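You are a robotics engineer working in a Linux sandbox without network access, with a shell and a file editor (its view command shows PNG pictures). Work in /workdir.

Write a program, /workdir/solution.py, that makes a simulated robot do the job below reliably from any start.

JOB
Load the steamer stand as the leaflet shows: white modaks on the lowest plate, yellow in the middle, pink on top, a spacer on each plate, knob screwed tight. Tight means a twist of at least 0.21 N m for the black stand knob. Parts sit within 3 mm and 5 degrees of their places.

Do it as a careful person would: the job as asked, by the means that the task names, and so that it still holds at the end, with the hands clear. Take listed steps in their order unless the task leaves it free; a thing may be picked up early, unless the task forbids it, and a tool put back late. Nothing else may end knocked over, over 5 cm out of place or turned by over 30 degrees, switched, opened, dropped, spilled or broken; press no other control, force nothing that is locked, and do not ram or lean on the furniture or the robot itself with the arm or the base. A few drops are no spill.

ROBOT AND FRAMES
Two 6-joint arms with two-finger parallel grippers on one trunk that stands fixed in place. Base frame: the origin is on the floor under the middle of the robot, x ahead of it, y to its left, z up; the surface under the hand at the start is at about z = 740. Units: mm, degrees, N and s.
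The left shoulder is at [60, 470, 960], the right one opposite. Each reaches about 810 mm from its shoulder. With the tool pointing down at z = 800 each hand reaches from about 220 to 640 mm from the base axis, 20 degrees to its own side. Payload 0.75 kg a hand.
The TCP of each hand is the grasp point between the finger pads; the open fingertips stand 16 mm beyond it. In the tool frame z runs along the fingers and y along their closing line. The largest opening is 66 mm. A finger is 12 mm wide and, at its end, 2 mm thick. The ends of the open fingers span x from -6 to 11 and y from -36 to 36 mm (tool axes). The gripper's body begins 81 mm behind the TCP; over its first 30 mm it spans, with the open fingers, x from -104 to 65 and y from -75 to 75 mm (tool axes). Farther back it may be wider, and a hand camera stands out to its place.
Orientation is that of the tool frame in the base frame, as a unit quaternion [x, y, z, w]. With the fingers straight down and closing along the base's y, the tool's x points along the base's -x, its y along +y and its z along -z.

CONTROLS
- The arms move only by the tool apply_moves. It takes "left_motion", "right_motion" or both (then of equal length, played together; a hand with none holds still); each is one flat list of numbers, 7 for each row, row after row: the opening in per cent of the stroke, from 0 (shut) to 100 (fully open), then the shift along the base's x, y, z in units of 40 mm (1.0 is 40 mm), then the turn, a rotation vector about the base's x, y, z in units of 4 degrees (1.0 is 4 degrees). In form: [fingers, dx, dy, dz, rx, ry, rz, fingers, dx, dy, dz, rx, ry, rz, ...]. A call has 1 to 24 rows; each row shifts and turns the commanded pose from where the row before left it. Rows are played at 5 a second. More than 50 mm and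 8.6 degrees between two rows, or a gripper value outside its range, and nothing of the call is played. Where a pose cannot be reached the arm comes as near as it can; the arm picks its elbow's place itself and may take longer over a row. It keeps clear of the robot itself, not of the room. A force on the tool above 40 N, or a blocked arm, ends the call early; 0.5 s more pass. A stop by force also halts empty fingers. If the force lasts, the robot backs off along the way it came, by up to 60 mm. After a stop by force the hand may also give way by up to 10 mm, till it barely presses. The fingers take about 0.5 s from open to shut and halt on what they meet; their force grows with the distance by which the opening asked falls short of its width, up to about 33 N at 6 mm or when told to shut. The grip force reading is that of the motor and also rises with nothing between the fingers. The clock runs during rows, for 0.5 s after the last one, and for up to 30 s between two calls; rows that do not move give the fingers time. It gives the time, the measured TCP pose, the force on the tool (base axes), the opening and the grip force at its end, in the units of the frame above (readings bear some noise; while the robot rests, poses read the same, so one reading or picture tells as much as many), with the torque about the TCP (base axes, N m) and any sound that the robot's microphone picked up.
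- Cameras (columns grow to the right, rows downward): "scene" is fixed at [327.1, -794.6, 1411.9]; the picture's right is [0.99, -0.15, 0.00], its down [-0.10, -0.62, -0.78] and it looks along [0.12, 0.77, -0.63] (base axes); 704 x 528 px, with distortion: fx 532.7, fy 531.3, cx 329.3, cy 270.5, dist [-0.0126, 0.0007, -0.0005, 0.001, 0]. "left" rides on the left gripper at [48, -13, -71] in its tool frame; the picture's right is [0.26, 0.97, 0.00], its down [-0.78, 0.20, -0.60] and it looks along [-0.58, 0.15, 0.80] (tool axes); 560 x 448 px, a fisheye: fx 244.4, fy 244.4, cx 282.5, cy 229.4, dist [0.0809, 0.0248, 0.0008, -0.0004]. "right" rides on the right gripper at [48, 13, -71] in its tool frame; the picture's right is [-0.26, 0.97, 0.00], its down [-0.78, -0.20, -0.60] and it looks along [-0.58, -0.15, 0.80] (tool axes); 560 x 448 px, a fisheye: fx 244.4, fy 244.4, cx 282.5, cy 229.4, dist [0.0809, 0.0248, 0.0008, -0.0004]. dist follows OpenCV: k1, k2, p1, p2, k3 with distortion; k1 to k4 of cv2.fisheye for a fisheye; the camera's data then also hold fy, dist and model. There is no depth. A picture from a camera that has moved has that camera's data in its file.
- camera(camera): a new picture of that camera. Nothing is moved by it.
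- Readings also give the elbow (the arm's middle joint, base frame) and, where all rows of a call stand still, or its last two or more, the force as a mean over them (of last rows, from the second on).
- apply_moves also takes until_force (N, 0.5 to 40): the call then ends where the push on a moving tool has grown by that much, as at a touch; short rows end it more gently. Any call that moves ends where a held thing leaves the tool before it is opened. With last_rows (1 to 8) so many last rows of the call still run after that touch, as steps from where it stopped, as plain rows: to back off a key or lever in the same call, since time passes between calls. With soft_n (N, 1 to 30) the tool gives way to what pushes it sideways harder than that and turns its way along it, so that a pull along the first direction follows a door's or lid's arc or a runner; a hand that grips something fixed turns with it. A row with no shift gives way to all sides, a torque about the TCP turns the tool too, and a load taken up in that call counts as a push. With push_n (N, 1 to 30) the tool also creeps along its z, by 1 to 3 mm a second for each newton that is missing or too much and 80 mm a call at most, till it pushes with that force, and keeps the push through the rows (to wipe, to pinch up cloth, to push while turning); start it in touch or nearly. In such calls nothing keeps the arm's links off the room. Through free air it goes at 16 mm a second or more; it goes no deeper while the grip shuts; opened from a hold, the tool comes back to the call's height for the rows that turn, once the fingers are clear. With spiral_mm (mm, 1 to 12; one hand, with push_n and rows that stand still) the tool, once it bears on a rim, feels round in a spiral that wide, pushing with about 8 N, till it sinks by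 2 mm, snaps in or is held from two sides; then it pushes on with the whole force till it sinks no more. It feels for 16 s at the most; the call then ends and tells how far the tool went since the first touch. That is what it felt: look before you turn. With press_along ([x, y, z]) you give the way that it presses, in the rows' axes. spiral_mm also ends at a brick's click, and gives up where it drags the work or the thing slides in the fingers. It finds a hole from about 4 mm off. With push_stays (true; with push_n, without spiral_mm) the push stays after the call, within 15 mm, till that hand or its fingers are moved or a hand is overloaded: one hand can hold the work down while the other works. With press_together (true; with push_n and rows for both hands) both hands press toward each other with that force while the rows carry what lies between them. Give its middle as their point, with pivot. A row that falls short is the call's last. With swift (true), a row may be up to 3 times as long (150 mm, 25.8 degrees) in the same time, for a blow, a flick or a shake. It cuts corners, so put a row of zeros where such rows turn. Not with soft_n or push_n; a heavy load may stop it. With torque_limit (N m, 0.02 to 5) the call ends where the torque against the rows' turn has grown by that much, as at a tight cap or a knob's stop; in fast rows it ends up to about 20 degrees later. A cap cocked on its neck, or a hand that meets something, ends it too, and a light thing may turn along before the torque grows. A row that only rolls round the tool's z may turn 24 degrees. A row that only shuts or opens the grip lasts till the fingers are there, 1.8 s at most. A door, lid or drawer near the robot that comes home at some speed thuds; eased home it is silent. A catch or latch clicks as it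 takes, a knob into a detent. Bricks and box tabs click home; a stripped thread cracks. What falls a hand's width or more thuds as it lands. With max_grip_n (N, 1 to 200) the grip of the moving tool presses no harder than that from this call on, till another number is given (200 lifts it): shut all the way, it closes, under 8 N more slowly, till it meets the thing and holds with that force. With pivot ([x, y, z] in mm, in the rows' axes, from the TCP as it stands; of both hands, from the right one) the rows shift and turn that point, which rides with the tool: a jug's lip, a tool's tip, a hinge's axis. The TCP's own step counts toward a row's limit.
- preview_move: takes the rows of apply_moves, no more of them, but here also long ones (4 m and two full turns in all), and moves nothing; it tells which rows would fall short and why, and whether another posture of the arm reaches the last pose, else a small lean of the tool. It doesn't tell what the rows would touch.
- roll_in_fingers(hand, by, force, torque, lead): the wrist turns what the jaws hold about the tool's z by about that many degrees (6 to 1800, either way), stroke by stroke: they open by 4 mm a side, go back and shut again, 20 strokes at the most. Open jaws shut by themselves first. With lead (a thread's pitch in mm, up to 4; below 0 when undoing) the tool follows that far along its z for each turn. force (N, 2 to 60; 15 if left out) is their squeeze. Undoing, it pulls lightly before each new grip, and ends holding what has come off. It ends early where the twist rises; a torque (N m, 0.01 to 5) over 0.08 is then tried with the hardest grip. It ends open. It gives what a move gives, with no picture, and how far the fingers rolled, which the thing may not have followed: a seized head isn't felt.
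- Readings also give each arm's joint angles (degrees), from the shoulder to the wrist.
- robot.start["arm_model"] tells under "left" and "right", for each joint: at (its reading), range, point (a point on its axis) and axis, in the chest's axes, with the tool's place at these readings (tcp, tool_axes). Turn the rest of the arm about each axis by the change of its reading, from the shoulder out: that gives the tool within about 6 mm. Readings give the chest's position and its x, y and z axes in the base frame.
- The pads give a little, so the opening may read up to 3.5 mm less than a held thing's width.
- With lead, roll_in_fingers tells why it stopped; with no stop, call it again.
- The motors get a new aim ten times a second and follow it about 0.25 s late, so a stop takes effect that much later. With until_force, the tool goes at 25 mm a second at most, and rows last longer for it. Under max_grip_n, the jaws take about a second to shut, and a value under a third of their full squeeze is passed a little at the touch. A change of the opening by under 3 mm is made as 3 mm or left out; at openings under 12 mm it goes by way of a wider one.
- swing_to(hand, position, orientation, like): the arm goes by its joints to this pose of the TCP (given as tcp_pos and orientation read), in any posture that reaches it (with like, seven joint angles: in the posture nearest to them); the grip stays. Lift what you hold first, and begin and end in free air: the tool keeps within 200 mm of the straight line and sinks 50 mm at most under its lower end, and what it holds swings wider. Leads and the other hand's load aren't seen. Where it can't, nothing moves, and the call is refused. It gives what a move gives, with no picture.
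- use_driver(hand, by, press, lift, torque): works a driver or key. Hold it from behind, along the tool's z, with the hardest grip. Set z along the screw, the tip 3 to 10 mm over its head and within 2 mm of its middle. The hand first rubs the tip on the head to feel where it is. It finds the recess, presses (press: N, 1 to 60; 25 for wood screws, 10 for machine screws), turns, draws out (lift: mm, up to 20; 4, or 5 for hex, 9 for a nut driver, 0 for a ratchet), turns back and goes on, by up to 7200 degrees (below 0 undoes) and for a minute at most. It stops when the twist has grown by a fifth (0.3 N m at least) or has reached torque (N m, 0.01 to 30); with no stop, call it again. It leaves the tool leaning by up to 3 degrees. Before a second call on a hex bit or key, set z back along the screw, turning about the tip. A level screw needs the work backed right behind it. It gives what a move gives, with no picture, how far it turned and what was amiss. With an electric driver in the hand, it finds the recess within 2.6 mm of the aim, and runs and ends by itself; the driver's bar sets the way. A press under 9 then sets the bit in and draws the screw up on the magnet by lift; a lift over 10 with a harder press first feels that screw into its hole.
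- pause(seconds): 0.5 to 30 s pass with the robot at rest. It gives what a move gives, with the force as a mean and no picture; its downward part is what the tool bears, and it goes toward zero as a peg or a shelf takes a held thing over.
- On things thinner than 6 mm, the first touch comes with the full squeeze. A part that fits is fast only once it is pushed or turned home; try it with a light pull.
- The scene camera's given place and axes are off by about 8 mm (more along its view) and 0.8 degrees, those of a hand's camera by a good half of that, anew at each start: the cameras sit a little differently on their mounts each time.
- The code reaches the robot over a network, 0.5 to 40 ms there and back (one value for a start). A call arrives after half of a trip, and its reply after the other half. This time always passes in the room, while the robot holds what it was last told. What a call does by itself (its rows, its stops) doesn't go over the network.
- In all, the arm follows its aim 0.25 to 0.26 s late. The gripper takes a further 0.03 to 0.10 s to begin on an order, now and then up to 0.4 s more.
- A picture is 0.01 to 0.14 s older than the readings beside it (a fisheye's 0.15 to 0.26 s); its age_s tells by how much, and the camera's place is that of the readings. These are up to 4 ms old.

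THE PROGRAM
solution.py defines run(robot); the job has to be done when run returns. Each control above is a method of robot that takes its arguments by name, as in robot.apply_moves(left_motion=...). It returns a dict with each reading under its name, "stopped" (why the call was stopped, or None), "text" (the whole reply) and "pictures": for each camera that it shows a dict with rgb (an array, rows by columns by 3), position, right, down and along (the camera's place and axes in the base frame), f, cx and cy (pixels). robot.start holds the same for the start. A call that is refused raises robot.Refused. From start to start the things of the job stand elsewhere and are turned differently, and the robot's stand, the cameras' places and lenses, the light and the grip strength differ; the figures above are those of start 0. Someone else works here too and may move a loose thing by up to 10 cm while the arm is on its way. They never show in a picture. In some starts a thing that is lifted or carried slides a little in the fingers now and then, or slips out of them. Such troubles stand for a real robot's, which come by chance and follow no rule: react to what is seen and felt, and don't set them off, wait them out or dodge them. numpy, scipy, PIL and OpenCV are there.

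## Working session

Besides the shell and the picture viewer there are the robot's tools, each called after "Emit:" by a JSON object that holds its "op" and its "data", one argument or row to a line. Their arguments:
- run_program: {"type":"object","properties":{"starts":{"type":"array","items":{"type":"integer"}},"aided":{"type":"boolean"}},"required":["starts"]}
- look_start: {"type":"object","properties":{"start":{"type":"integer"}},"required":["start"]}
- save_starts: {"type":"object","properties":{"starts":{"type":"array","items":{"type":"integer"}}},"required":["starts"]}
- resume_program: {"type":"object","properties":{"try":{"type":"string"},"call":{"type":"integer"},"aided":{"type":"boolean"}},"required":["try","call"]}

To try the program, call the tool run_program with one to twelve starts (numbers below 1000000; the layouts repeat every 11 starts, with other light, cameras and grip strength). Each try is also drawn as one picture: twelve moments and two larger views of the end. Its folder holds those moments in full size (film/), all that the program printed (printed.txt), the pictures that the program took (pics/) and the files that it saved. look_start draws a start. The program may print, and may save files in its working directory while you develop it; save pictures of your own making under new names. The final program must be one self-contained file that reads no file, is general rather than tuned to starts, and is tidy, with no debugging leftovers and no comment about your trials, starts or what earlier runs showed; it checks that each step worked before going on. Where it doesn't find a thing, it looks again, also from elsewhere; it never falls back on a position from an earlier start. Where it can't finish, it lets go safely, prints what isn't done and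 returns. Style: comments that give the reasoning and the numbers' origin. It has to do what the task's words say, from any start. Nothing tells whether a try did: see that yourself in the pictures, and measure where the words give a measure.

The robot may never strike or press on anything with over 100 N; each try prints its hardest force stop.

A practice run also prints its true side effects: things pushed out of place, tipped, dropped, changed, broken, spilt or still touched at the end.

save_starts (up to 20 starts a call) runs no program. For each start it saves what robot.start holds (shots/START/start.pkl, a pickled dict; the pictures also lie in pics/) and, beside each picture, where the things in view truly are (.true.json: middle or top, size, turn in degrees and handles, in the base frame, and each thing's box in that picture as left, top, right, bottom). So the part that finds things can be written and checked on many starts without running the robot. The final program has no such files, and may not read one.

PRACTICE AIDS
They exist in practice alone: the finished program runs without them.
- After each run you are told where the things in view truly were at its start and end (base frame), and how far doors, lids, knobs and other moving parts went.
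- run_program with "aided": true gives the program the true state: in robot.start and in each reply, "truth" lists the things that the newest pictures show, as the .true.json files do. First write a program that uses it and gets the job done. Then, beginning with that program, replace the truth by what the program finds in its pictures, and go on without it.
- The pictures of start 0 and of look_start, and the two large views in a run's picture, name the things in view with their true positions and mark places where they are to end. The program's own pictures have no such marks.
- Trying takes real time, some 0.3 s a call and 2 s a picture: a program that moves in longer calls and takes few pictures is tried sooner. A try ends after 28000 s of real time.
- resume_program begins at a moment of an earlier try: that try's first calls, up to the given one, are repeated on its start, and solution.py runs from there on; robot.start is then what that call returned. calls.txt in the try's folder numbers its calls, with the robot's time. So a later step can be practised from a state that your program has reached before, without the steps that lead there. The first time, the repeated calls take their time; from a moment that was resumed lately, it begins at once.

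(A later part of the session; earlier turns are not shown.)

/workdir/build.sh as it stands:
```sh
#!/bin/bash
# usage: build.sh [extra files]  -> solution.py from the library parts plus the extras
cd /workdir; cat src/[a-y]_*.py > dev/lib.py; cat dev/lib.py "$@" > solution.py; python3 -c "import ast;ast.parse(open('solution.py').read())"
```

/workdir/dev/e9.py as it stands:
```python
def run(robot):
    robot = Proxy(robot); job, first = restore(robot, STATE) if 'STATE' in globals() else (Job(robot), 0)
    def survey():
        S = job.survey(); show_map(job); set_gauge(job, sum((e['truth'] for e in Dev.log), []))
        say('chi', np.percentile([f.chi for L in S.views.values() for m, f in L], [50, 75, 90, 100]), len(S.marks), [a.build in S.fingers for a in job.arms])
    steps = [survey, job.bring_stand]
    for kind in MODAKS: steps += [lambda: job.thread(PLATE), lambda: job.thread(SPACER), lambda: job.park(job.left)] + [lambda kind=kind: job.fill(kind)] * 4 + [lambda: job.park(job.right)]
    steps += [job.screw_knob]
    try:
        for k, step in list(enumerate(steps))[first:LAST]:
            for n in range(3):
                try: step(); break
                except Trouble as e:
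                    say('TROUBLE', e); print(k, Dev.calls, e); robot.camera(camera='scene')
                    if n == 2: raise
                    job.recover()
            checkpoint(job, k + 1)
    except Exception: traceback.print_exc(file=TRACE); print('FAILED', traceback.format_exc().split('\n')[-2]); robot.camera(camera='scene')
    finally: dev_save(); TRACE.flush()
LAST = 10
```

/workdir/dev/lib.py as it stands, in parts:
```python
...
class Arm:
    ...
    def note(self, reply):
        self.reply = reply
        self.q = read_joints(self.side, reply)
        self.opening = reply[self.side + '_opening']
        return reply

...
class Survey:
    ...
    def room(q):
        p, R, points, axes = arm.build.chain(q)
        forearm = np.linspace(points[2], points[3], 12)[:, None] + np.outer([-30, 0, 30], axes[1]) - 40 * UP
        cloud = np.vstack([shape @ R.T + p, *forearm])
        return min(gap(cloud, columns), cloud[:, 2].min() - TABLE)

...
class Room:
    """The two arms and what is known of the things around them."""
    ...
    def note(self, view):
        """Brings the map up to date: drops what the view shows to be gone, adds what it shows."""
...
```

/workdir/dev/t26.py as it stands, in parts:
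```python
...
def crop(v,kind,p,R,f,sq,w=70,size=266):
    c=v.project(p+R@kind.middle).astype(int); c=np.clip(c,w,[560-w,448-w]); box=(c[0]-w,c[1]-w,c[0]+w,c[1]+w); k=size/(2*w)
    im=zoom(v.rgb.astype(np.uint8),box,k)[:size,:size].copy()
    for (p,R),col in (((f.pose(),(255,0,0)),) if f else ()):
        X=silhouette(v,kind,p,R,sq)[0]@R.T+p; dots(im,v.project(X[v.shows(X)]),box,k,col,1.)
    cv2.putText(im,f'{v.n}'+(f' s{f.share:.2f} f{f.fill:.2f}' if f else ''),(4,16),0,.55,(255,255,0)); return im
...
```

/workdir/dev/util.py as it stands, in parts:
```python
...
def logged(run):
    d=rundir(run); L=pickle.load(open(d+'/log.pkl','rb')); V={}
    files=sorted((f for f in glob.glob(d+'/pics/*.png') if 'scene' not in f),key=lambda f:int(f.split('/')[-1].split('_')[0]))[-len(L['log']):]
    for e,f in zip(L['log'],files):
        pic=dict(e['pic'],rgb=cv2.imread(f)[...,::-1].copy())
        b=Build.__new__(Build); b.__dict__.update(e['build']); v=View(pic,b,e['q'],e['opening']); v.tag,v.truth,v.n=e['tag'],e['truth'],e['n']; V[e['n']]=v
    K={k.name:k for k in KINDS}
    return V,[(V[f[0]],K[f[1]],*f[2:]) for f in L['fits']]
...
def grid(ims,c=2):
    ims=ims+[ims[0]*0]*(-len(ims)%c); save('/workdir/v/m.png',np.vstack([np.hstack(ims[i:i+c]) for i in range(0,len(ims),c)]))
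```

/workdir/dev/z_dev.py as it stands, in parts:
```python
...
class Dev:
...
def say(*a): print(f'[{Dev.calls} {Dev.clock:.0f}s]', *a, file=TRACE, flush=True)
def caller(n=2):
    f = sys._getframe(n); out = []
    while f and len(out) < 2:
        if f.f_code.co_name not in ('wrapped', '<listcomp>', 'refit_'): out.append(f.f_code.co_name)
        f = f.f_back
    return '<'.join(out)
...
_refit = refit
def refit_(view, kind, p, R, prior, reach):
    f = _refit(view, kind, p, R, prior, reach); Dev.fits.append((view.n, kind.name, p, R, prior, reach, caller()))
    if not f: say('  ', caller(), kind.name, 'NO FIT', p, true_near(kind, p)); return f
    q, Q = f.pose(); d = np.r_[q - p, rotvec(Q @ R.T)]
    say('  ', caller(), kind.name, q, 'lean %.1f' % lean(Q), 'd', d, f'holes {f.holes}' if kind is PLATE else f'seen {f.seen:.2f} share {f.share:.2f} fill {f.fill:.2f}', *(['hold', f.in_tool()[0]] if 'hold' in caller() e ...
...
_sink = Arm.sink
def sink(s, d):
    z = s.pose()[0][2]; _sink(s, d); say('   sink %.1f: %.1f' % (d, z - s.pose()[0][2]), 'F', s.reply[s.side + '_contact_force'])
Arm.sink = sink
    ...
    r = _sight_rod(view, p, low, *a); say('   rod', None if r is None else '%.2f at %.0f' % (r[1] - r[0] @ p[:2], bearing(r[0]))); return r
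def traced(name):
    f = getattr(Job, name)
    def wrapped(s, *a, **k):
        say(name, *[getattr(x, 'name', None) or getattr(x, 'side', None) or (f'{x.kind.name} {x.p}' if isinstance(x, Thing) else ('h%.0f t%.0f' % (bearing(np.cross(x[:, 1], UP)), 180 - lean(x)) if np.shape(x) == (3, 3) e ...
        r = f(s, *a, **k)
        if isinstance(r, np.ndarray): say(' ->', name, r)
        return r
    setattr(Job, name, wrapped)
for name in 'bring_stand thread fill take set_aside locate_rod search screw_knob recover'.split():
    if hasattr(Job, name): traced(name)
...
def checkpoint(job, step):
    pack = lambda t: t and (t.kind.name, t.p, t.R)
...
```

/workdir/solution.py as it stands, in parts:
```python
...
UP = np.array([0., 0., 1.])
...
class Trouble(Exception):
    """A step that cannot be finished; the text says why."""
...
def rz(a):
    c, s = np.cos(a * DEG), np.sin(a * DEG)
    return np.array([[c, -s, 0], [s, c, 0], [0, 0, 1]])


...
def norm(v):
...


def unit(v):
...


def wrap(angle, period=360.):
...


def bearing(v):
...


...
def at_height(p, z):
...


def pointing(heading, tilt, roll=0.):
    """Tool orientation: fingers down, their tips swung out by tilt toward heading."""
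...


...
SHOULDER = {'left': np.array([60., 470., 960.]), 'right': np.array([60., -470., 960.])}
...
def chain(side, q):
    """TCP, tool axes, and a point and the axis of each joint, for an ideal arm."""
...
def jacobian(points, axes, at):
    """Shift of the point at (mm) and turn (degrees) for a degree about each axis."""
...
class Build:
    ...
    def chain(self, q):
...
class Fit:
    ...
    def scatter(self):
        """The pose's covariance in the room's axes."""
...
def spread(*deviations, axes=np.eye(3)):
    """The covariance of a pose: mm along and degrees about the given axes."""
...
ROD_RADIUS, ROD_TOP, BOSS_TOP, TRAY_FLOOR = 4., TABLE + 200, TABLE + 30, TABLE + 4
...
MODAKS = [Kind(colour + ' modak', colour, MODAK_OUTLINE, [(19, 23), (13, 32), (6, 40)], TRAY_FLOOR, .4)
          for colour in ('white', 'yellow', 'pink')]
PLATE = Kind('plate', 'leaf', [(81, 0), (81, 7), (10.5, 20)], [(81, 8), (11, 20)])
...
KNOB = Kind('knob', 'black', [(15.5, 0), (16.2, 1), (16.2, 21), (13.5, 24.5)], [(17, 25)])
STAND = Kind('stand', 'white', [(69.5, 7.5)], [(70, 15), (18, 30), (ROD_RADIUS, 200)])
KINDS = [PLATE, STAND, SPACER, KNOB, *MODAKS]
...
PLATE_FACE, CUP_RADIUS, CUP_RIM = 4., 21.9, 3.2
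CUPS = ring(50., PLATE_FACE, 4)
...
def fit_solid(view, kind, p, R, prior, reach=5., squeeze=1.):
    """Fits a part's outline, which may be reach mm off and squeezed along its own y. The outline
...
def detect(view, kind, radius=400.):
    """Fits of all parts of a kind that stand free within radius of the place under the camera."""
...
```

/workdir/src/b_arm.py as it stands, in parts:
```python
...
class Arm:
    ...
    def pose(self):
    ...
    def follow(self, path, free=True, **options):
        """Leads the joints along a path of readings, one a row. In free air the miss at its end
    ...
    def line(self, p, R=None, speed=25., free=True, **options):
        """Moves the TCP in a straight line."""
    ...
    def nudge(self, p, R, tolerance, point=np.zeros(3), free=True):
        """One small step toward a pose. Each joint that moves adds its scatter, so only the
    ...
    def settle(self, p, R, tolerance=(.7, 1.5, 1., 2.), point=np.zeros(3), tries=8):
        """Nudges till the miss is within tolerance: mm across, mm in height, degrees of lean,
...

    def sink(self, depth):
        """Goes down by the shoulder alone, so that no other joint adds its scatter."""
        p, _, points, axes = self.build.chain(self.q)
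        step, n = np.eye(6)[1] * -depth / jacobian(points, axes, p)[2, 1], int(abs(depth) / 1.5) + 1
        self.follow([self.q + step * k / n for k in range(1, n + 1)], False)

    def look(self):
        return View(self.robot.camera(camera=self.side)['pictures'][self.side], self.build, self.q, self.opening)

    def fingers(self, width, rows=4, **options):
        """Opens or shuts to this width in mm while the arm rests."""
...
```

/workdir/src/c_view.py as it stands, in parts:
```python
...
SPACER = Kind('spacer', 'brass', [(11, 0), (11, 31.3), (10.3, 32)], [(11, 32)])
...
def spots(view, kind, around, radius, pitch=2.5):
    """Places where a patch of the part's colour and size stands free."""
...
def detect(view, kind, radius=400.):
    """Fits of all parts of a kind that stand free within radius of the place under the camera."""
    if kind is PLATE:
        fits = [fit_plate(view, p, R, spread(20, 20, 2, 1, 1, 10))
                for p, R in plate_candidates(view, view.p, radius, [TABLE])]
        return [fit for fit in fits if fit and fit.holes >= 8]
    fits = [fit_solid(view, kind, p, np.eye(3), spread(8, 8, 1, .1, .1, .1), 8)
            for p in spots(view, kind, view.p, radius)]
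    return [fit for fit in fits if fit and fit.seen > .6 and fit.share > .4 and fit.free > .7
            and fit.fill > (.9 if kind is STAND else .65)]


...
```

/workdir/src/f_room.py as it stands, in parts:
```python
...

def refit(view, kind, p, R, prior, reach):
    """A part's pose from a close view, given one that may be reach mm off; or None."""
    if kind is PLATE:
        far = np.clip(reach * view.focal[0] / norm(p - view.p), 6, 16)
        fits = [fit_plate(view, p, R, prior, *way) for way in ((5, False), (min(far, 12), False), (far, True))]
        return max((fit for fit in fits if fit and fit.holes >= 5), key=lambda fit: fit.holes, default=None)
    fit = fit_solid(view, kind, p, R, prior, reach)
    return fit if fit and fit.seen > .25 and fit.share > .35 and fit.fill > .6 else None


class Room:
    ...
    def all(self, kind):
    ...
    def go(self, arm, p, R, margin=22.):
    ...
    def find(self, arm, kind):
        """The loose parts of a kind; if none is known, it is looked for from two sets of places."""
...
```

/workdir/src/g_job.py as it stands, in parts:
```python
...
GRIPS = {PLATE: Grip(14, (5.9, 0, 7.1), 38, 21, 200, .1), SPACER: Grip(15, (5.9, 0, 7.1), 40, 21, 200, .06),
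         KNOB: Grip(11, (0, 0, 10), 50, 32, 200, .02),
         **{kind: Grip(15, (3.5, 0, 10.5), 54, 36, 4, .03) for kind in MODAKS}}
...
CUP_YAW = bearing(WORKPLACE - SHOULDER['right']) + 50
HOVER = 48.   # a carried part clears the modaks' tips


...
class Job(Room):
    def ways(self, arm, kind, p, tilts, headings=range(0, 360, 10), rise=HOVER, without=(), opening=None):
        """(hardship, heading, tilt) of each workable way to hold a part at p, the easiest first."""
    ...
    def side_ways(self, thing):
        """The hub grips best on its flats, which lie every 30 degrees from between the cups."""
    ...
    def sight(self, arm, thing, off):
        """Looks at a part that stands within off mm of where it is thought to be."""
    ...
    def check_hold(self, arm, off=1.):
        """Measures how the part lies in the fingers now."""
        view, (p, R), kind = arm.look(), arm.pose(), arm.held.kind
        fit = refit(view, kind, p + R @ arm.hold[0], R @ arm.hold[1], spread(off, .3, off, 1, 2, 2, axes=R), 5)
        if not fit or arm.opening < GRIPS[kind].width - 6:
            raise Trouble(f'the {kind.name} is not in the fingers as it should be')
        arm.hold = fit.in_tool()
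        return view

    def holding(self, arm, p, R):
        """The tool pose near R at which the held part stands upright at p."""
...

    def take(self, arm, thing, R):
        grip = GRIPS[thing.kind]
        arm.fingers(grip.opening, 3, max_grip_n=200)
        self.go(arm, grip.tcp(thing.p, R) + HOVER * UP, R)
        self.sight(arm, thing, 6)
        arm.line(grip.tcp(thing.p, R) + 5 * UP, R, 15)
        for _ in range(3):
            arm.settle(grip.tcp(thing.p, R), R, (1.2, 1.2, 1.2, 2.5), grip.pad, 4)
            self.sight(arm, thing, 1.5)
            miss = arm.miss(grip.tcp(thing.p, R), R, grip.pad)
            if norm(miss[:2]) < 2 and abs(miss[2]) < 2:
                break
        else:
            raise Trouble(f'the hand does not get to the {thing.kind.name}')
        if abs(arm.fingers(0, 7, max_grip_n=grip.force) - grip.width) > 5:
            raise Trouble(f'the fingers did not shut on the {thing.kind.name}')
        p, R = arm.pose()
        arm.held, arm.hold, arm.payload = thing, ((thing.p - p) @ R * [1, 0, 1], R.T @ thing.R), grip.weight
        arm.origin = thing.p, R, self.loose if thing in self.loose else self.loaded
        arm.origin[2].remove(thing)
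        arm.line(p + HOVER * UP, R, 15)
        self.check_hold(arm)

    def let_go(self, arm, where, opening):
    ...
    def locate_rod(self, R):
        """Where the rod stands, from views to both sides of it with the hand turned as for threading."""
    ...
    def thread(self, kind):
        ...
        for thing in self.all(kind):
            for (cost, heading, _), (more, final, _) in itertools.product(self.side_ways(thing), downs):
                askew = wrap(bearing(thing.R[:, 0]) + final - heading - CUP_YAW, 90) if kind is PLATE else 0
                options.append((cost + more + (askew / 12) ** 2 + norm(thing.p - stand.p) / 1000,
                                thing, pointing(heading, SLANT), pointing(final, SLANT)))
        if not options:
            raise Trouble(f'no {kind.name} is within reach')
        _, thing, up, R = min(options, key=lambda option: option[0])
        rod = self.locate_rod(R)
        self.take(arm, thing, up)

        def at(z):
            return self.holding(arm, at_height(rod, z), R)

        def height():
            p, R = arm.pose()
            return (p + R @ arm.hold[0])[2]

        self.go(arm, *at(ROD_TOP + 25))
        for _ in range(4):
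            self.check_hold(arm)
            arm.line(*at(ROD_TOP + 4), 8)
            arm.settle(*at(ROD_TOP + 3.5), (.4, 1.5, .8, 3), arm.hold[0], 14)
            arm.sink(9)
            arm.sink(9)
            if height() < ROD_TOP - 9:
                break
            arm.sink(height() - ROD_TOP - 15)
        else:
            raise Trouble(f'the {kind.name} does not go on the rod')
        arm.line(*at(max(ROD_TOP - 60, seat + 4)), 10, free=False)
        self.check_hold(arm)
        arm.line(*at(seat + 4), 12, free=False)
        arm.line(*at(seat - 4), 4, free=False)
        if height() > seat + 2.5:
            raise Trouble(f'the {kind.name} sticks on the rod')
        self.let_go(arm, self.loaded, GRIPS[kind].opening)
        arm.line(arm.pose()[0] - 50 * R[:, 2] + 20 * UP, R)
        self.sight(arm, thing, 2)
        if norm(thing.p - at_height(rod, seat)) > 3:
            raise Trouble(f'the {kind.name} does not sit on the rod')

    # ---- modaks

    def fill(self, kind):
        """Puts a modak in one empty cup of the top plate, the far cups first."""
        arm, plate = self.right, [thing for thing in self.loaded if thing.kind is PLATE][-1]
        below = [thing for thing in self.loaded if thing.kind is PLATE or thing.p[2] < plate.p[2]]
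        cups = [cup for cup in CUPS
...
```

View /workdir/v/m.png

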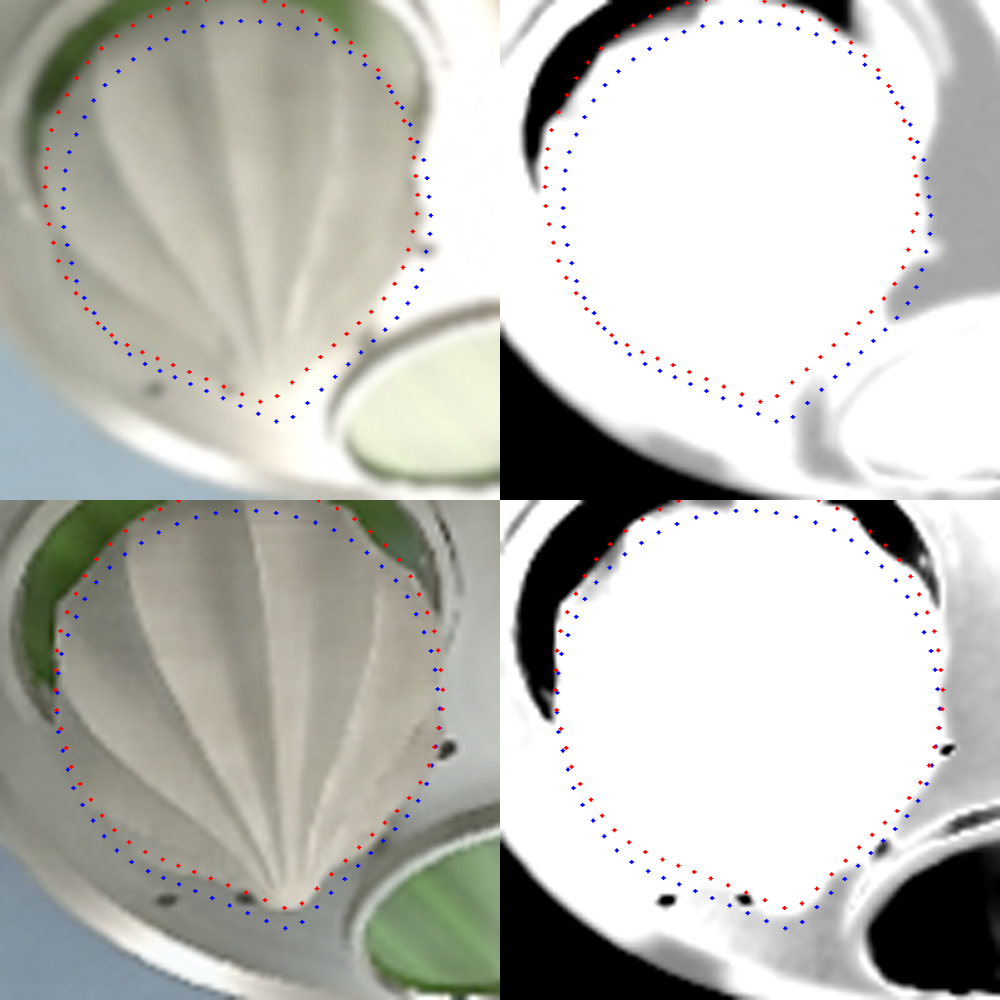

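```bash
cd /workdir; python3 - <<'E'
s=open('src/b_arm.py').read()
old=s[s.index('    def sink(self, depth):'):s.index('    def look(self):')]
new='''    def sink(self, depth, wiggle=0.):
        """Goes down by the shoulder alone, so that no other joint adds its scatter. A wiggle of
        so many mm, once round in eight rows, keeps the swing and the elbow from sticking, so that
        a funnel can steer the hand."""
        p, _, points, axes = self.build.chain(self.q)
        J, n = jacobian(points, axes, p), 16 if wiggle else int(abs(depth) / 1.5) + 1
        share = np.arange(1, n + 1) / n
        path = np.tile(self.q, (n, 1))
        path[:, 0] += wiggle * np.sin(4 * np.pi * share) / norm(J[:2, 0])
        path[:, 1] -= depth * share / J[2, 1]
        path[:, 2] += wiggle * np.cos(4 * np.pi * share) * (share < 1) / norm(J[:3, 2])
        self.follow(list(path), False)

'''
s=s.replace(old,new); open('src/b_arm.py','w').write(s)

s=open('src/f_room.py').read()
s=s.replace("def refit(view, kind, p, R, prior, reach):","def refit(view, kind, p, R, prior, reach, squeeze=1.):")
s=s.replace("    fit = fit_solid(view, kind, p, R, prior, reach)\n    return fit if fit and fit.seen > .25 and fit.share > .35 and fit.fill > .6 else None",
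"    fit = fit_solid(view, kind, p, R, prior, reach, squeeze)\n    return fit if fit and fit.seen > .25 and fit.share > .25 and fit.fill > .6 else None")
open('src/f_room.py','w').write(s)

s=open('src/g_job.py').read()
s=s.replace('''        fit = refit(view, kind, p + R @ arm.hold[0], R @ arm.hold[1], spread(off, .3, off, 1, 2, 2, axes=R), 5)
''','''        fit = refit(view, kind, p + R @ arm.hold[0], R @ arm.hold[1], spread(off, .3, off, 1, 2, 2, axes=R), 6,
                    min(arm.opening / 37, 1) if kind in MODAKS else 1)
''')
s=s.replace('''        p, R = arm.pose()
        arm.held, arm.hold, arm.payload''','''        p, R = arm.pose()
        if thing.kind is not PLATE:
            thing.R = rz(bearing(R[:, 1]) - 90)
        arm.held, arm.hold, arm.payload''')
s=s.replace('''    def take(self, arm, thing, R):
        grip = GRIPS[thing.kind]
        arm.fingers(grip.opening, 3, max_grip_n=200)''','''    def take(self, arm, thing, R):
        grip = GRIPS[thing.kind]
        arm.fingers(grip.opening if thing in self.loose else NARROW, 3, max_grip_n=200)''')
s=s.replace("HOVER = 48.   # a carried part clears the modaks' tips","HOVER = 48.    # a carried part clears the modaks' tips\nNARROW = 47.   # the jaws' opening round a modak between its neighbours on a plate")
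i=s.index('        rod = self.locate_rod(R)')
s=s[:i]+'''        rod = self.locate_rod(R)
        self.take(arm, thing, up)

        def at(z):
            return self.holding(arm, at_height(rod, z), R)

        def place():
            p, R = arm.pose()
            return p + R @ arm.hold[0]

        # Pictures tell distances worst along the line of sight, so further tries shift along it.
        self.go(arm, *at(ROD_TOP + 25))
        for shift in 0, 2, -4, 2:
            self.check_hold(arm)
            rod = rod + shift * unit(at_height(R[:, 2], 0))
            arm.line(*at(ROD_TOP + 4), 8)
            arm.settle(*at(ROD_TOP + 3.5), (.5, 1.5, .8, 3), arm.hold[0], 10)
            arm.sink(9)
            for depth, wiggle in (14, .6), (24, 1.5):
                if place()[2] > ROD_TOP - 14:
                    arm.sink(depth, wiggle)
            if place()[2] < ROD_TOP - 14:
                break
            arm.sink(place()[2] - ROD_TOP - 15)
        else:
            raise Trouble(f'the {kind.name} does not go on the rod')
        rod = place()
        arm.line(*at(max(ROD_TOP - 60, seat + 4)), 10, free=False)
        self.check_hold(arm)
        arm.line(*at(seat + 4), 12, free=False)
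        arm.sink(place()[2] - seat + 4)
        if place()[2] > seat + 2.5:
            arm.sink(20, 1.)
        if place()[2] > seat + 2.5:
            raise Trouble(f'the {kind.name} sticks on the rod')
        self.let_go(arm, self.loaded, GRIPS[kind].opening)
        arm.line(arm.pose()[0] - 50 * R[:, 2] + 20 * UP, R)
        self.sight(arm, thing, 2)
        if norm(thing.p - at_height(rod, seat)) > 4:
            raise Trouble(f'the {kind.name} does not sit on the rod')

    # ---- modaks

    def top_plate(self):
        return [thing for thing in self.loaded if thing.kind is PLATE][-1]

    def see_plate(self, view, off):
        """Measures the top plate anew; what lies on it goes along."""
        plate = self.top_plate()
        fit = refit(view, PLATE, plate.p, plate.R, spread(off, off, off, .7, .7, off), off + 3)
        if not fit:
            raise Trouble('the plate is not where it was')
        p, R = fit.pose()
        for thing in self.loaded[self.loaded.index(plate) + 1:]:
            thing.p = p + R @ ((thing.p - plate.p) @ plate.R)
        plate.p, plate.R = p, R

    def cup_error(self, modak, cup):
        plate = self.top_plate()
        return norm(((modak.p - plate.p) @ plate.R - cup)[:2])

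    def modak_move(self, sources, cup):
        """The best of these modaks to carry to a cup, with the hand's turn at both ends; or None.
        The tilt stays the same, as the modak has to stay upright."""
        arm, plate, options = self.right, self.top_plate(), []
        below = [thing for thing in self.loaded if thing.kind is PLATE or thing.p[2] < plate.p[2]]
        for tilt in -10, 0, 10, 20, 30, 40:
            place = plate.p + plate.R @ cup
            for thing in sources:
                if thing is sources[0] or thing in self.loaded:
                    downs = self.ways(arm, thing.kind, place, [tilt], range(0, 360, 6), HOVER, below + [thing], NARROW)
                opening = NARROW if thing in self.loaded else None
                for up in self.ways(arm, thing.kind, thing.p, [tilt], range(0, 360, 6), HOVER, below + [thing],
                                    opening)[:1] if downs else ():
                    cost = up[0] + downs[0][0] + tilt / 400 - norm(thing.p - SHOULDER['right']) / 2000
                    options.append((cost, thing, pointing(*up[1:]), pointing(*downs[0][1:]), cup))
        return min(options, key=lambda option: option[0])[1:] if options else None

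    def carry_modak(self, thing, up, R, cup):
        arm, plate = self.right, self.top_plate()

        def at(rise):
            return self.holding(arm, plate.p + plate.R @ cup + rise * UP, R)

        self.take(arm, thing, up)
        self.go(arm, *at(HOVER), 15)
        self.see_plate(self.check_hold(arm), 4)
        arm.line(*at(6), 12)
        self.see_plate(self.check_hold(arm), 1.5)
        arm.settle(*at(2.5), (.7, 1.2, 1.5, 3), arm.hold[0], 6)
        arm.nudge(*at(0), (.7, 1.2, 1.5, 3), arm.hold[0], False)
        self.let_go(arm, self.loaded, NARROW)
        arm.line(arm.pose()[0] + HOVER * UP, R, 15)
        view = arm.look()
        self.see_plate(view, 2)
        fit = refit(view, thing.kind, plate.p + plate.R @ cup, plate.R, spread(3, 3, .2, .3, .3, .3), 6)
        if not fit:
            raise Trouble(f'the {thing.kind.name} is not in its cup')
        thing.p, thing.R = fit.pose()
        return (thing.p - plate.p) @ plate.R - cup

    def fill(self, kind):
        """Fills the cups of the top plate, the far ones first, and mends what sits askew. A modak
        that no one grip brings from the tray to a far cup goes by way of a near one."""
        plate = self.top_plate()
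        for _ in range(12):
            placed = [thing for thing in self.loaded if thing.kind is kind]
            cups = sorted(CUPS, key=lambda cup: -norm(plate.p + plate.R @ cup - SHOULDER['right']))
            empty = [cup for cup in cups if all(self.cup_error(thing, cup) > CUP_RADIUS for thing in placed)]
            askew = [(thing, cup) for thing in placed for cup in cups if 2.5 < self.cup_error(thing, cup) < CUP_RADIUS]
            if askew:
                move = self.modak_move([askew[0][0]], askew[0][1])
            elif empty:
                loose = self.find(self.right, kind)
                nearer = [thing for thing in placed if norm(thing.p - SHOULDER['right']) + 20
                          < norm(plate.p + plate.R @ empty[0] - SHOULDER['right'])]
                move = (self.modak_move(loose, empty[0]) or self.modak_move(nearer, empty[0])
                        or self.modak_move(loose, empty[-1]))
            else:
                return
            if not move:
                raise Trouble(f'no {kind.name} is within reach')
            self.carry_modak(*move)
        raise Trouble(f'a {kind.name} does not stay in its place')

    # ---- the knob

    def screw_knob(self):
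        arm, plate = self.left, self.top_plate()
        knob = self.find(arm, KNOB)[0]
        ups = self.side_ways(knob)
        downs = self.ways(arm, KNOB, at_height(plate.p, ROD_TOP), [0], rise=15, without=self.all(STAND) + self.loaded)
        if not ups or not downs:
            raise Trouble('the knob is out of reach')
        self.take(arm, knob, pointing(*ups[0][1:]))
        R = pointing(*downs[0][1:])

        def at(z):
            return self.holding(arm, at_height(plate.p, z), R)

        self.go(arm, *at(ROD_TOP + 15), 12)
        for off in 3, 1:
            self.see_plate(self.check_hold(arm), off)
            arm.line(*at(ROD_TOP + 4), 8)
            arm.settle(*at(ROD_TOP + 3.5), (.4, 1.5, .8, 3), arm.hold[0], 14)
        checkpoint(self, 100)
'''
open('src/g_job.py','w').write(s)

s=open('dev/z_dev.py').read()
s=s.replace("def refit_(view, kind, p, R, prior, reach):\n    f = _refit(view, kind, p, R, prior, reach); Dev.fits.append((view.n, kind.name, p, R, prior, reach, caller()))",
"def refit_(view, kind, p, R, prior, reach, *a):\n    f = _refit(view, kind, p, R, prior, reach, *a); Dev.fits.append((view.n, kind.name, p, R, prior, reach, caller()))")
s=s.replace("def sink(s, d):\n    z = s.pose()[0][2]; _sink(s, d); say('   sink %.1f: %.1f' % (d, z - s.pose()[0][2]), 'F',","def sink(s, d, *a):\n    z = s.pose()[0]; _sink(s, d, *a); say('   sink %.1f' % d, *a, s.pose()[0] - z, 'F',")
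s=s.replace("'bring_stand thread fill take","'bring_stand thread fill carry_modak take")
s=s.replace('''        if isinstance(r, np.ndarray): say(' ->', name, r)''','''        if isinstance(r, np.ndarray): say(' ->', name, r, *([true_cup(a[0])] if name == 'carry_modak' else []))''')
s=s.replace('''def traced(name):''','''def true_cup(thing):
    try:
        W = lambda t: rz(Dev.gauge[0]) @ np.array(t['centre'], float) + Dev.gauge[1]
        m = min((t for t in Dev.truth if 'modak' in t['name']), key=lambda t: norm(W(t) - thing.p - 20 * UP)); P = min((t for t in Dev.truth if 'plate' in t['name']), key=lambda t: norm(W(t) - thing.p))
        d = (np.array(m['centre'], float) - P['centre']) @ rz(bearing(Dev.job.top_plate().R[:, 0]) + wrap(P['yaw'] + 45 - bearing(Dev.job.top_plate().R[:, 0]), 90)); d = d - [0, 0, 10]
        return f"TRUE {min(d - CUPS, key=norm)} tilt {m['tilt']}"
    except Exception as e: return ''
def traced(name):''')
open('dev/z_dev.py','w').write(s)
s=open('dev/e9.py').read()
s=s.replace("[lambda kind=kind: job.fill(kind)] * 4","[lambda kind=kind: job.fill(kind)]").replace("LAST = 10","LAST = 99").replace("if 'STATE' in globals() else (Job(robot), 0)","if robot.start['clock'] > 1 else (Job(robot), 0); Dev.job = job")
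open('dev/e9.py','w').write(s)
E
./build.sh dev/z_dev.py dev/e9.py; python3 -m pyflakes solution.py 2>/dev/null | head; cat > dev/t28.py <<'E'
# detection check on the logged overview pictures, old against new
from util import *
import lib_old, lib
for run in sys.argv[1:]:
    V,F=logged(run); n=[0,0]; t=[0,0]
    for v in V.values():
        if not ('overview' in v.tag or 'survey' in v.tag) or v.n>60: continue
        v.build.x=list(V.values())[-1].build.x if v.build.side==list(V.values())[-1].build.side else [w for w in V.values() if w.build.side==v.build.side][-1].build.x; v.place()
        out=[]
        for k,K in enumerate(KINDS):
            if K is PLATE: continue
            a=lib_old.detect(v,lib_old.KINDS[k]); b=detect(v,K); n[0]+=len(a); n[1]+=len(b)
            if len(a)!=len(b): out.append((K.name,[f.pose()[0][:2].round() for f in a],[f.pose()[0][:2].round() for f in b]))
        if out: print(v.n,out)
    print(run,n)
E
cd dev; python3 t28.py 014_start0 014_start1 014_start5 | sed 's/array//g' | cut -c1-330
```

```text
15 [('white modak', [], [([ 392., -431.]), ([ 348., -296.]), ([ 554., -227.]), ([ 576., -296.])]), ('yellow modak', [], [([ 507., -319.]), ([ 461., -409.]), ([ 599., -364.])]), ('pink modak', [], [([ 530., -387.]), ([ 438., -341.]), ([ 370., -363.])])]
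17 [('white modak', [], [([ 574., -297.]), ([ 552., -229.])]), ('yellow modak', [], [([ 596., -365.]), ([ 506., -320.])]), ('pink modak', [], [([ 528., -388.])])]
19 [('white modak', [], [([ 575., -295.]), ([ 553., -227.])]), ('yellow modak', [], [([ 598., -364.])])]
21 [('white modak', [], [([ 553., -228.]), ([ 575., -296.])]), ('yellow modak', [], [([ 484., -250.]), ([ 507., -318.])]), ('pink modak', [], [([ 416., -272.])])]
24 [('spacer', [([364., 287.])], [])]
28 [('spacer', [([364., 287.])], [])]
31 [('white modak', [], [([607., 404.])])]
45 [('spacer', [([359., 311.]), ([364., 284.])], [])]
54 [('spacer', [([297., 223.]), ([364., 286.])], []), ('white modak', [], [([ 553., -230.])])]
014_start0 [44, 63]
6 [('spacer', [([374., 276.]), ([515., 238.])], [([515., 238.])])]
10 [('spacer', [([517., 239.])], [])]
12 [('spacer', [([374., 277.]), ([466., 222.]), ([516., 238.])], [([466., 222.]), ([516., 238.])])]
15 [('white modak', [], [([ 444., -314.]), ([ 446., -458.]), ([ 663., -382.]), ([ 663., -309.])]), ('yellow modak', [], [([ 519., -457.]), ([ 591., -383.]), ([ 590., -311.]), ([ 665., -455.])]), ('pink modak', [], [([ 517., -385.]), ([ 517., -312.]), ([ 591., -455.]), ([ 445., -386.])])]
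17 [('white modak', [], [([ 659., -382.]), ([ 657., -311.])]), ('yellow modak', [], [([ 659., -454.]), ([ 585., -313.]), ([ 587., -384.]), ([ 517., -456.])]), ('pink modak', [], [([ 588., -455.]), ([ 514., -314.]), ([ 515., -386.])])]
19 [('white modak', [], [([ 659., -311.]), ([ 661., -383.])]), ('yellow modak', [], [([ 589., -384.]), ([ 586., -312.])]), ('pink modak', [], [([ 515., -313.])])]
21 [('white modak', [], [([ 442., -315.]), ([ 658., -311.])]), ('yellow modak', [], [([ 586., -313.]), ([ 587., -385.])]), ('pink modak', [], [([ 515., -385.]), ([ 513., -314.])])]
24 [('white modak', [], [([668., 306.])])]
44 [('spacer', [([468., 248.]), ([515., 233.]), ([465., 218.]), ([375., 270.]), ([465., 222.]), ([374., 276.]), ([516., 239.])], [([512., 220.]), ([464., 206.]), ([376., 262.]), ([465., 222.]), ([374., 276.]), ([516., 239.])])]
54 [('white modak', [], [([ 442., -322.])]), ('pink modak', [], [([ 514., -317.])])]
014_start1 [38, 69]
10 [('white modak', [], [([ 493., -177.])])]
12 [('white modak', [], [([ 492., -177.])])]
15 [('white modak', [], [([ 476., -319.])]), ('yellow modak', [], [([ 548., -327.]), ([ 630., -264.])]), ('pink modak', [], [([ 485., -248.]), ([ 557., -256.]), ([ 619., -336.]), ([ 565., -185.])])]
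17 [('white modak', [], [([ 698., -275.])]), ('yellow modak', [], [([ 627., -266.]), ([ 636., -195.]), ([ 689., -346.]), ([ 547., -328.])]), ('pink modak', [], [([ 565., -187.]), ([ 618., -337.]), ([ 556., -258.])])]
19 [('white modak', [], [([ 493., -176.]), ([ 698., -273.]), ([ 706., -202.])]), ('yellow modak', [], [([ 627., -264.]), ([ 635., -194.]), ([ 547., -326.])]), ('pink modak', [], [([ 618., -335.]), ([ 564., -185.]), ([ 556., -256.])])]
21 [('white modak', [], [([ 492., -176.]), ([ 475., -317.])]), ('yellow modak', [], [([ 546., -326.]), ([ 635., -193.]), ([ 627., -264.])]), ('pink modak', [], [([ 555., -256.]), ([ 564., -184.]), ([ 483., -246.]), ([ 618., -335.])])]
26 [('knob', [([453., 408.]), ([454., 410.])], [([453., 408.])])]
29 [('spacer', [([534., 379.])], [])]
34 [('white modak', [], [([706., 489.])])]
37 [('spacer', [([534., 379.])], [])]
014_start5 [23, 56]
```

```bash
cd /workdir/dev; cat > t29.py <<'E'
from util import *
from t26 import crop
ims=[]
for run,cases in (('014_start0',[(24,SPACER,(364,287)),(28,SPACER,(364,287)),(45,SPACER,(364,284)),(54,SPACER,(297,223)),(54,SPACER,(364,286)),(31,MODAKS[0],(607,404))]),('014_start1',[(6,SPACER,(374,276)),(10,SPACER,(517,239)),(12,SPACER,(374,277)),(24,MODAKS[0],(668,306))]),('014_start5',[(29,SPACER,(534,379)),(34,MODAKS[0],(706,489))])):
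    V,F=logged(run)
    for n,kind,xy in cases:
        v=V[n]; v.build.x=[w for w in V.values() if w.build.side==v.build.side][-1].build.x; v.place()
        p=min(spots(v,kind,v.p,400),key=lambda p:norm(p[:2]-xy)); f=fit_solid(v,kind,p,np.eye(3),spread(8,8,1,.1,.1,.1),8)
        print(n,kind.name,p,*( (f.pose()[0],np.array([f.seen,f.share,f.free,f.fill])) if f else ()))
        ims.append(crop(v,kind,p,np.eye(3),f,1,30))
grid(ims,6)
E
python3 t29.py
```

```text
24 spacer [366.34 291.02 740.  ] [363.78 287.26 739.88] [1.   0.31 1.   0.79]
28 spacer [360.89 287.39 740.  ] [363.8  286.53 739.88] [1.   0.3  1.   0.79]
45 spacer [366.8  266.23 740.  ] [366.18 272.24 740.13] [1.   0.31 0.96 0.63]
54 spacer [294.42 226.44 740.  ] [297.36 223.04 739.94] [1.   0.31 1.   0.79]
54 spacer [361.92 291.44 740.  ] [363.71 285.39 739.88] [1.   0.36 1.   0.78]
31 white modak [600.98 397.67 744.  ] [607.1  404.15 744.25] [1.   0.45 0.74 0.89]
6 spacer [376.24 271.98 740.  ] [384.3  263.79 740.1 ] [0.5  0.66 0.68 0.84]
10 spacer [520.55 242.2  740.  ] [516.56 238.74 739.95] [1.   0.39 1.   0.78]
12 spacer [376.1  280.23 740.  ] [374.39 276.49 739.99] [1.   0.39 1.   0.79]
24 white modak [656.78 298.65 744.  ] [667.78 305.81 744.4 ] [1.   0.45 0.7  0.83]
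29 spacer [546.18 378.4  740.  ] [539.64 378.21 740.03] [1.   0.34 0.85 0.96]
34 white modak [701.97 481.8  744.  ] [705.75 488.75 744.21] [1.   0.55 0.74 0.88]
```

View /workdir/v/m.png

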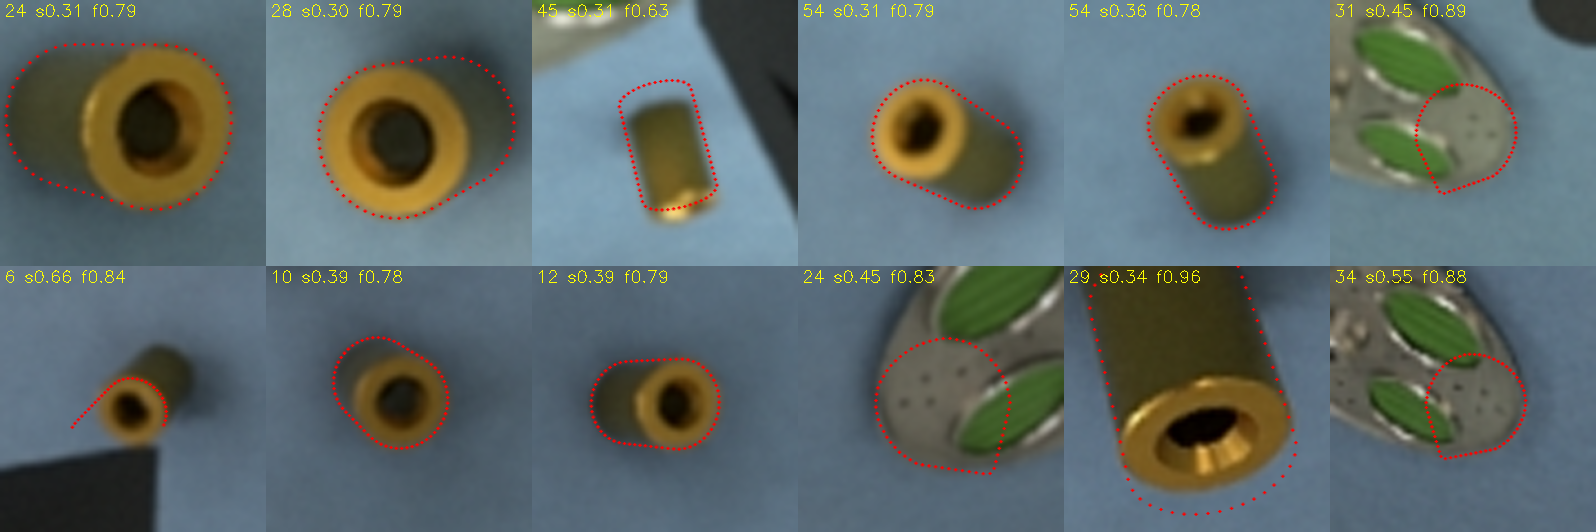

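```bash
cd /workdir; python3 - <<'E'
s=open('src/c_view.py').read()
s=s.replace("spread(8, 8, 1, .1, .1, .1), 8)","spread(10, 10, 1, .1, .1, .1), 14)").replace("fit.seen > .6 and fit.share > .4 and fit.free > .7","fit.seen > .6 and fit.share > .27 and fit.free > .7")
open('src/c_view.py','w').write(s)
E
./build.sh dev/z_dev.py dev/e9.py; cd dev; cat > t30.py <<'E'
from util import *
for run in sys.argv[1:]:
    V,F=logged(run); room=Room.__new__(Room); room.loose,room.loaded,room.overviews=[],[],[]; T={}
    views=[v for v in V.values() if ('overview' in v.tag or 'survey' in v.tag) and v.n<58]; t=time.time()
    for v in views:
        v.build.x=[w for w in V.values() if w.build.side==v.build.side][-1].build.x; room.note(v)
        for x in v.truth: T[x['name'],tuple(x['centre'][:2])]=x
    print(run,len(views),'%.1fs'%(time.time()-t))
    for K in KINDS:
        w='foot' if K is STAND else K.name; C=np.array([c for n,c in T if w in n]).reshape(-1,2)
        print('  ',K.name,len(room.all(K)),*[(min(t.p[:2]-C,key=norm).round() if len(C) else t.p[:2].round()) for t in room.all(K)])
E
python3 t30.py 014_start0 014_start1 014_start5
```

```text
014_start0 20 9.1s
   plate 3 [-8. 10.] [-4.  6.] [-4. 10.]
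   stand 1 [-1.  9.]
   spacer 3 [-8.  8.] [-5.  3.] [-5.  4.]
   knob 1 [523. 338.]
   white modak 4 [5. 6.] [3. 4.] [2. 9.] [3. 6.]
   yellow modak 4 [5. 7.] [ 4. 10.] [2. 7.] [3. 8.]
   pink modak 4 [3. 6.] [-65. -16.] [3. 7.] [2. 6.]
014_start1 21 9.7s
   plate 3 [-3.  4.] [-3.  2.] [-3.  3.]
   stand 1 [-2.  4.]
   spacer 3 [-3.  3.] [-3.  4.] [-2.  1.]
   knob 1 [510. 391.]
   white modak 4 [1. 5.] [1. 4.] [-1.  3.] [-1. -3.]
   yellow modak 4 [-3.  5.] [-1.  6.] [-1.  4.] [-1.  4.]
   pink modak 4 [-70. -68.] [  73. -137.] [  0. -67.] [-1.  1.]
014_start5 16 6.7s
   plate 3 [-1.  2.] [-1.  4.] [-3.  4.]
   stand 1 [ 1. -1.]
   spacer 3 [-1.  0.] [-2.  2.] [-1.  2.]
   knob 1 [453. 409.]
   white modak 4 [1. 4.] [0. 3.] [0. 2.] [1. 4.]
   yellow modak 4 [1. 2.] [1. 4.] [0. 3.] [0. 4.]
   pink modak 4 [ -9. -69.] [-0.  3.] [-81. -59.] [  54. -149.]
```

```bash
cd /workdir; ./build.sh dev/z_dev.py runs/014_start0/state_5.py dev/e9.py
```

```text
(no output)
```

Emit:
{"op": "resume_program", "data": {
  "try": "014_start0",
  "call": 142,
  "aided": true
}}

```text
start 0: the program ran to its end; ended at 411 s after 47 calls; force stops 0; side effects: none; picture: runs/015_start0/film.png
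truly, at the start (base frame, mm): steamer stand foot middle [551.0, -63.0, 840.0], turned -96.0 degrees; steamer plate middle [435.0, 147.0, 750.0], turned -78.0 degrees; brass spacer middle [369.0, 281.0, 756.0], turned -13.0 degrees; white modak middle [387.0, -437.0, 764.0], turned 1.0 degrees; white modak middle [345.0, -300.0, 764.0], turned -73.0 degrees; white modak middle [551.0, -236.0, 764.0], turned -100.0 degrees; white modak middle [573.0, -305.0, 764.0], turned -63.0 degrees; steamer plate middle [692.0, 129.0, 750.0], turned -85.0 degrees; brass spacer middle [506.0, 394.0, 756.0], turned 106.0 degrees; yellow modak middle [594.0, -374.0, 764.0], turned -26.0 degrees; yellow modak middle [504.0, -326.0, 764.0], turned -174.0 degrees; yellow modak middle [456.0, -416.0, 764.0], turned 112.0 degrees; yellow modak middle [483.0, -257.0, 764.0], turned 149.0 degrees; steamer plate middle [681.0, 376.0, 750.0], turned 145.0 degrees; brass spacer middle [302.0, 220.0, 756.0], turned 136.0 degrees; pink modak middle [414.0, -278.0, 764.0], turned 38.0 degrees
truly, at the end (base frame, mm): steamer stand foot middle [310.0, -7.0, 840.0], turned -77.0 degrees; steamer plate middle [310.0, -7.0, 780.0], turned 155.0 degrees; brass spacer middle [310.0, -7.0, 806.0], turned 14.0 degrees; white modak middle [387.0, -437.0, 764.0], turned 1.0 degrees; white modak middle [345.0, -300.0, 764.0], turned -73.0 degrees; white modak middle [355.0, 10.0, 794.0], turned -62.0 degrees; white modak middle [293.0, 40.0, 794.0], turned 7.0 degrees; steamer plate middle [692.0, 129.0, 750.0], turned -85.0 degrees; brass spacer middle [506.0, 394.0, 756.0], turned 106.0 degrees; yellow modak middle [594.0, -374.0, 764.0], turned -26.0 degrees; yellow modak middle [504.0, -326.0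, 764.0], turned -174.0 degrees; yellow modak middle [456.0, -416.0, 764.0], turned 112.0 degrees; yellow modak middle [483.0, -257.0, 764.0], turned 149.0 degrees; steamer plate middle [681.0, 376.0, 750.0], turned 145.0 degrees; brass spacer middle [302.0, 220.0, 756.0], turned 136.0 degrees; pink modak middle [414.0, -278.0, 764.0], turned 38.0 degrees
5 184 the right arm finds no free way
FAILED <run_path>.Trouble: the right arm finds no free way
```

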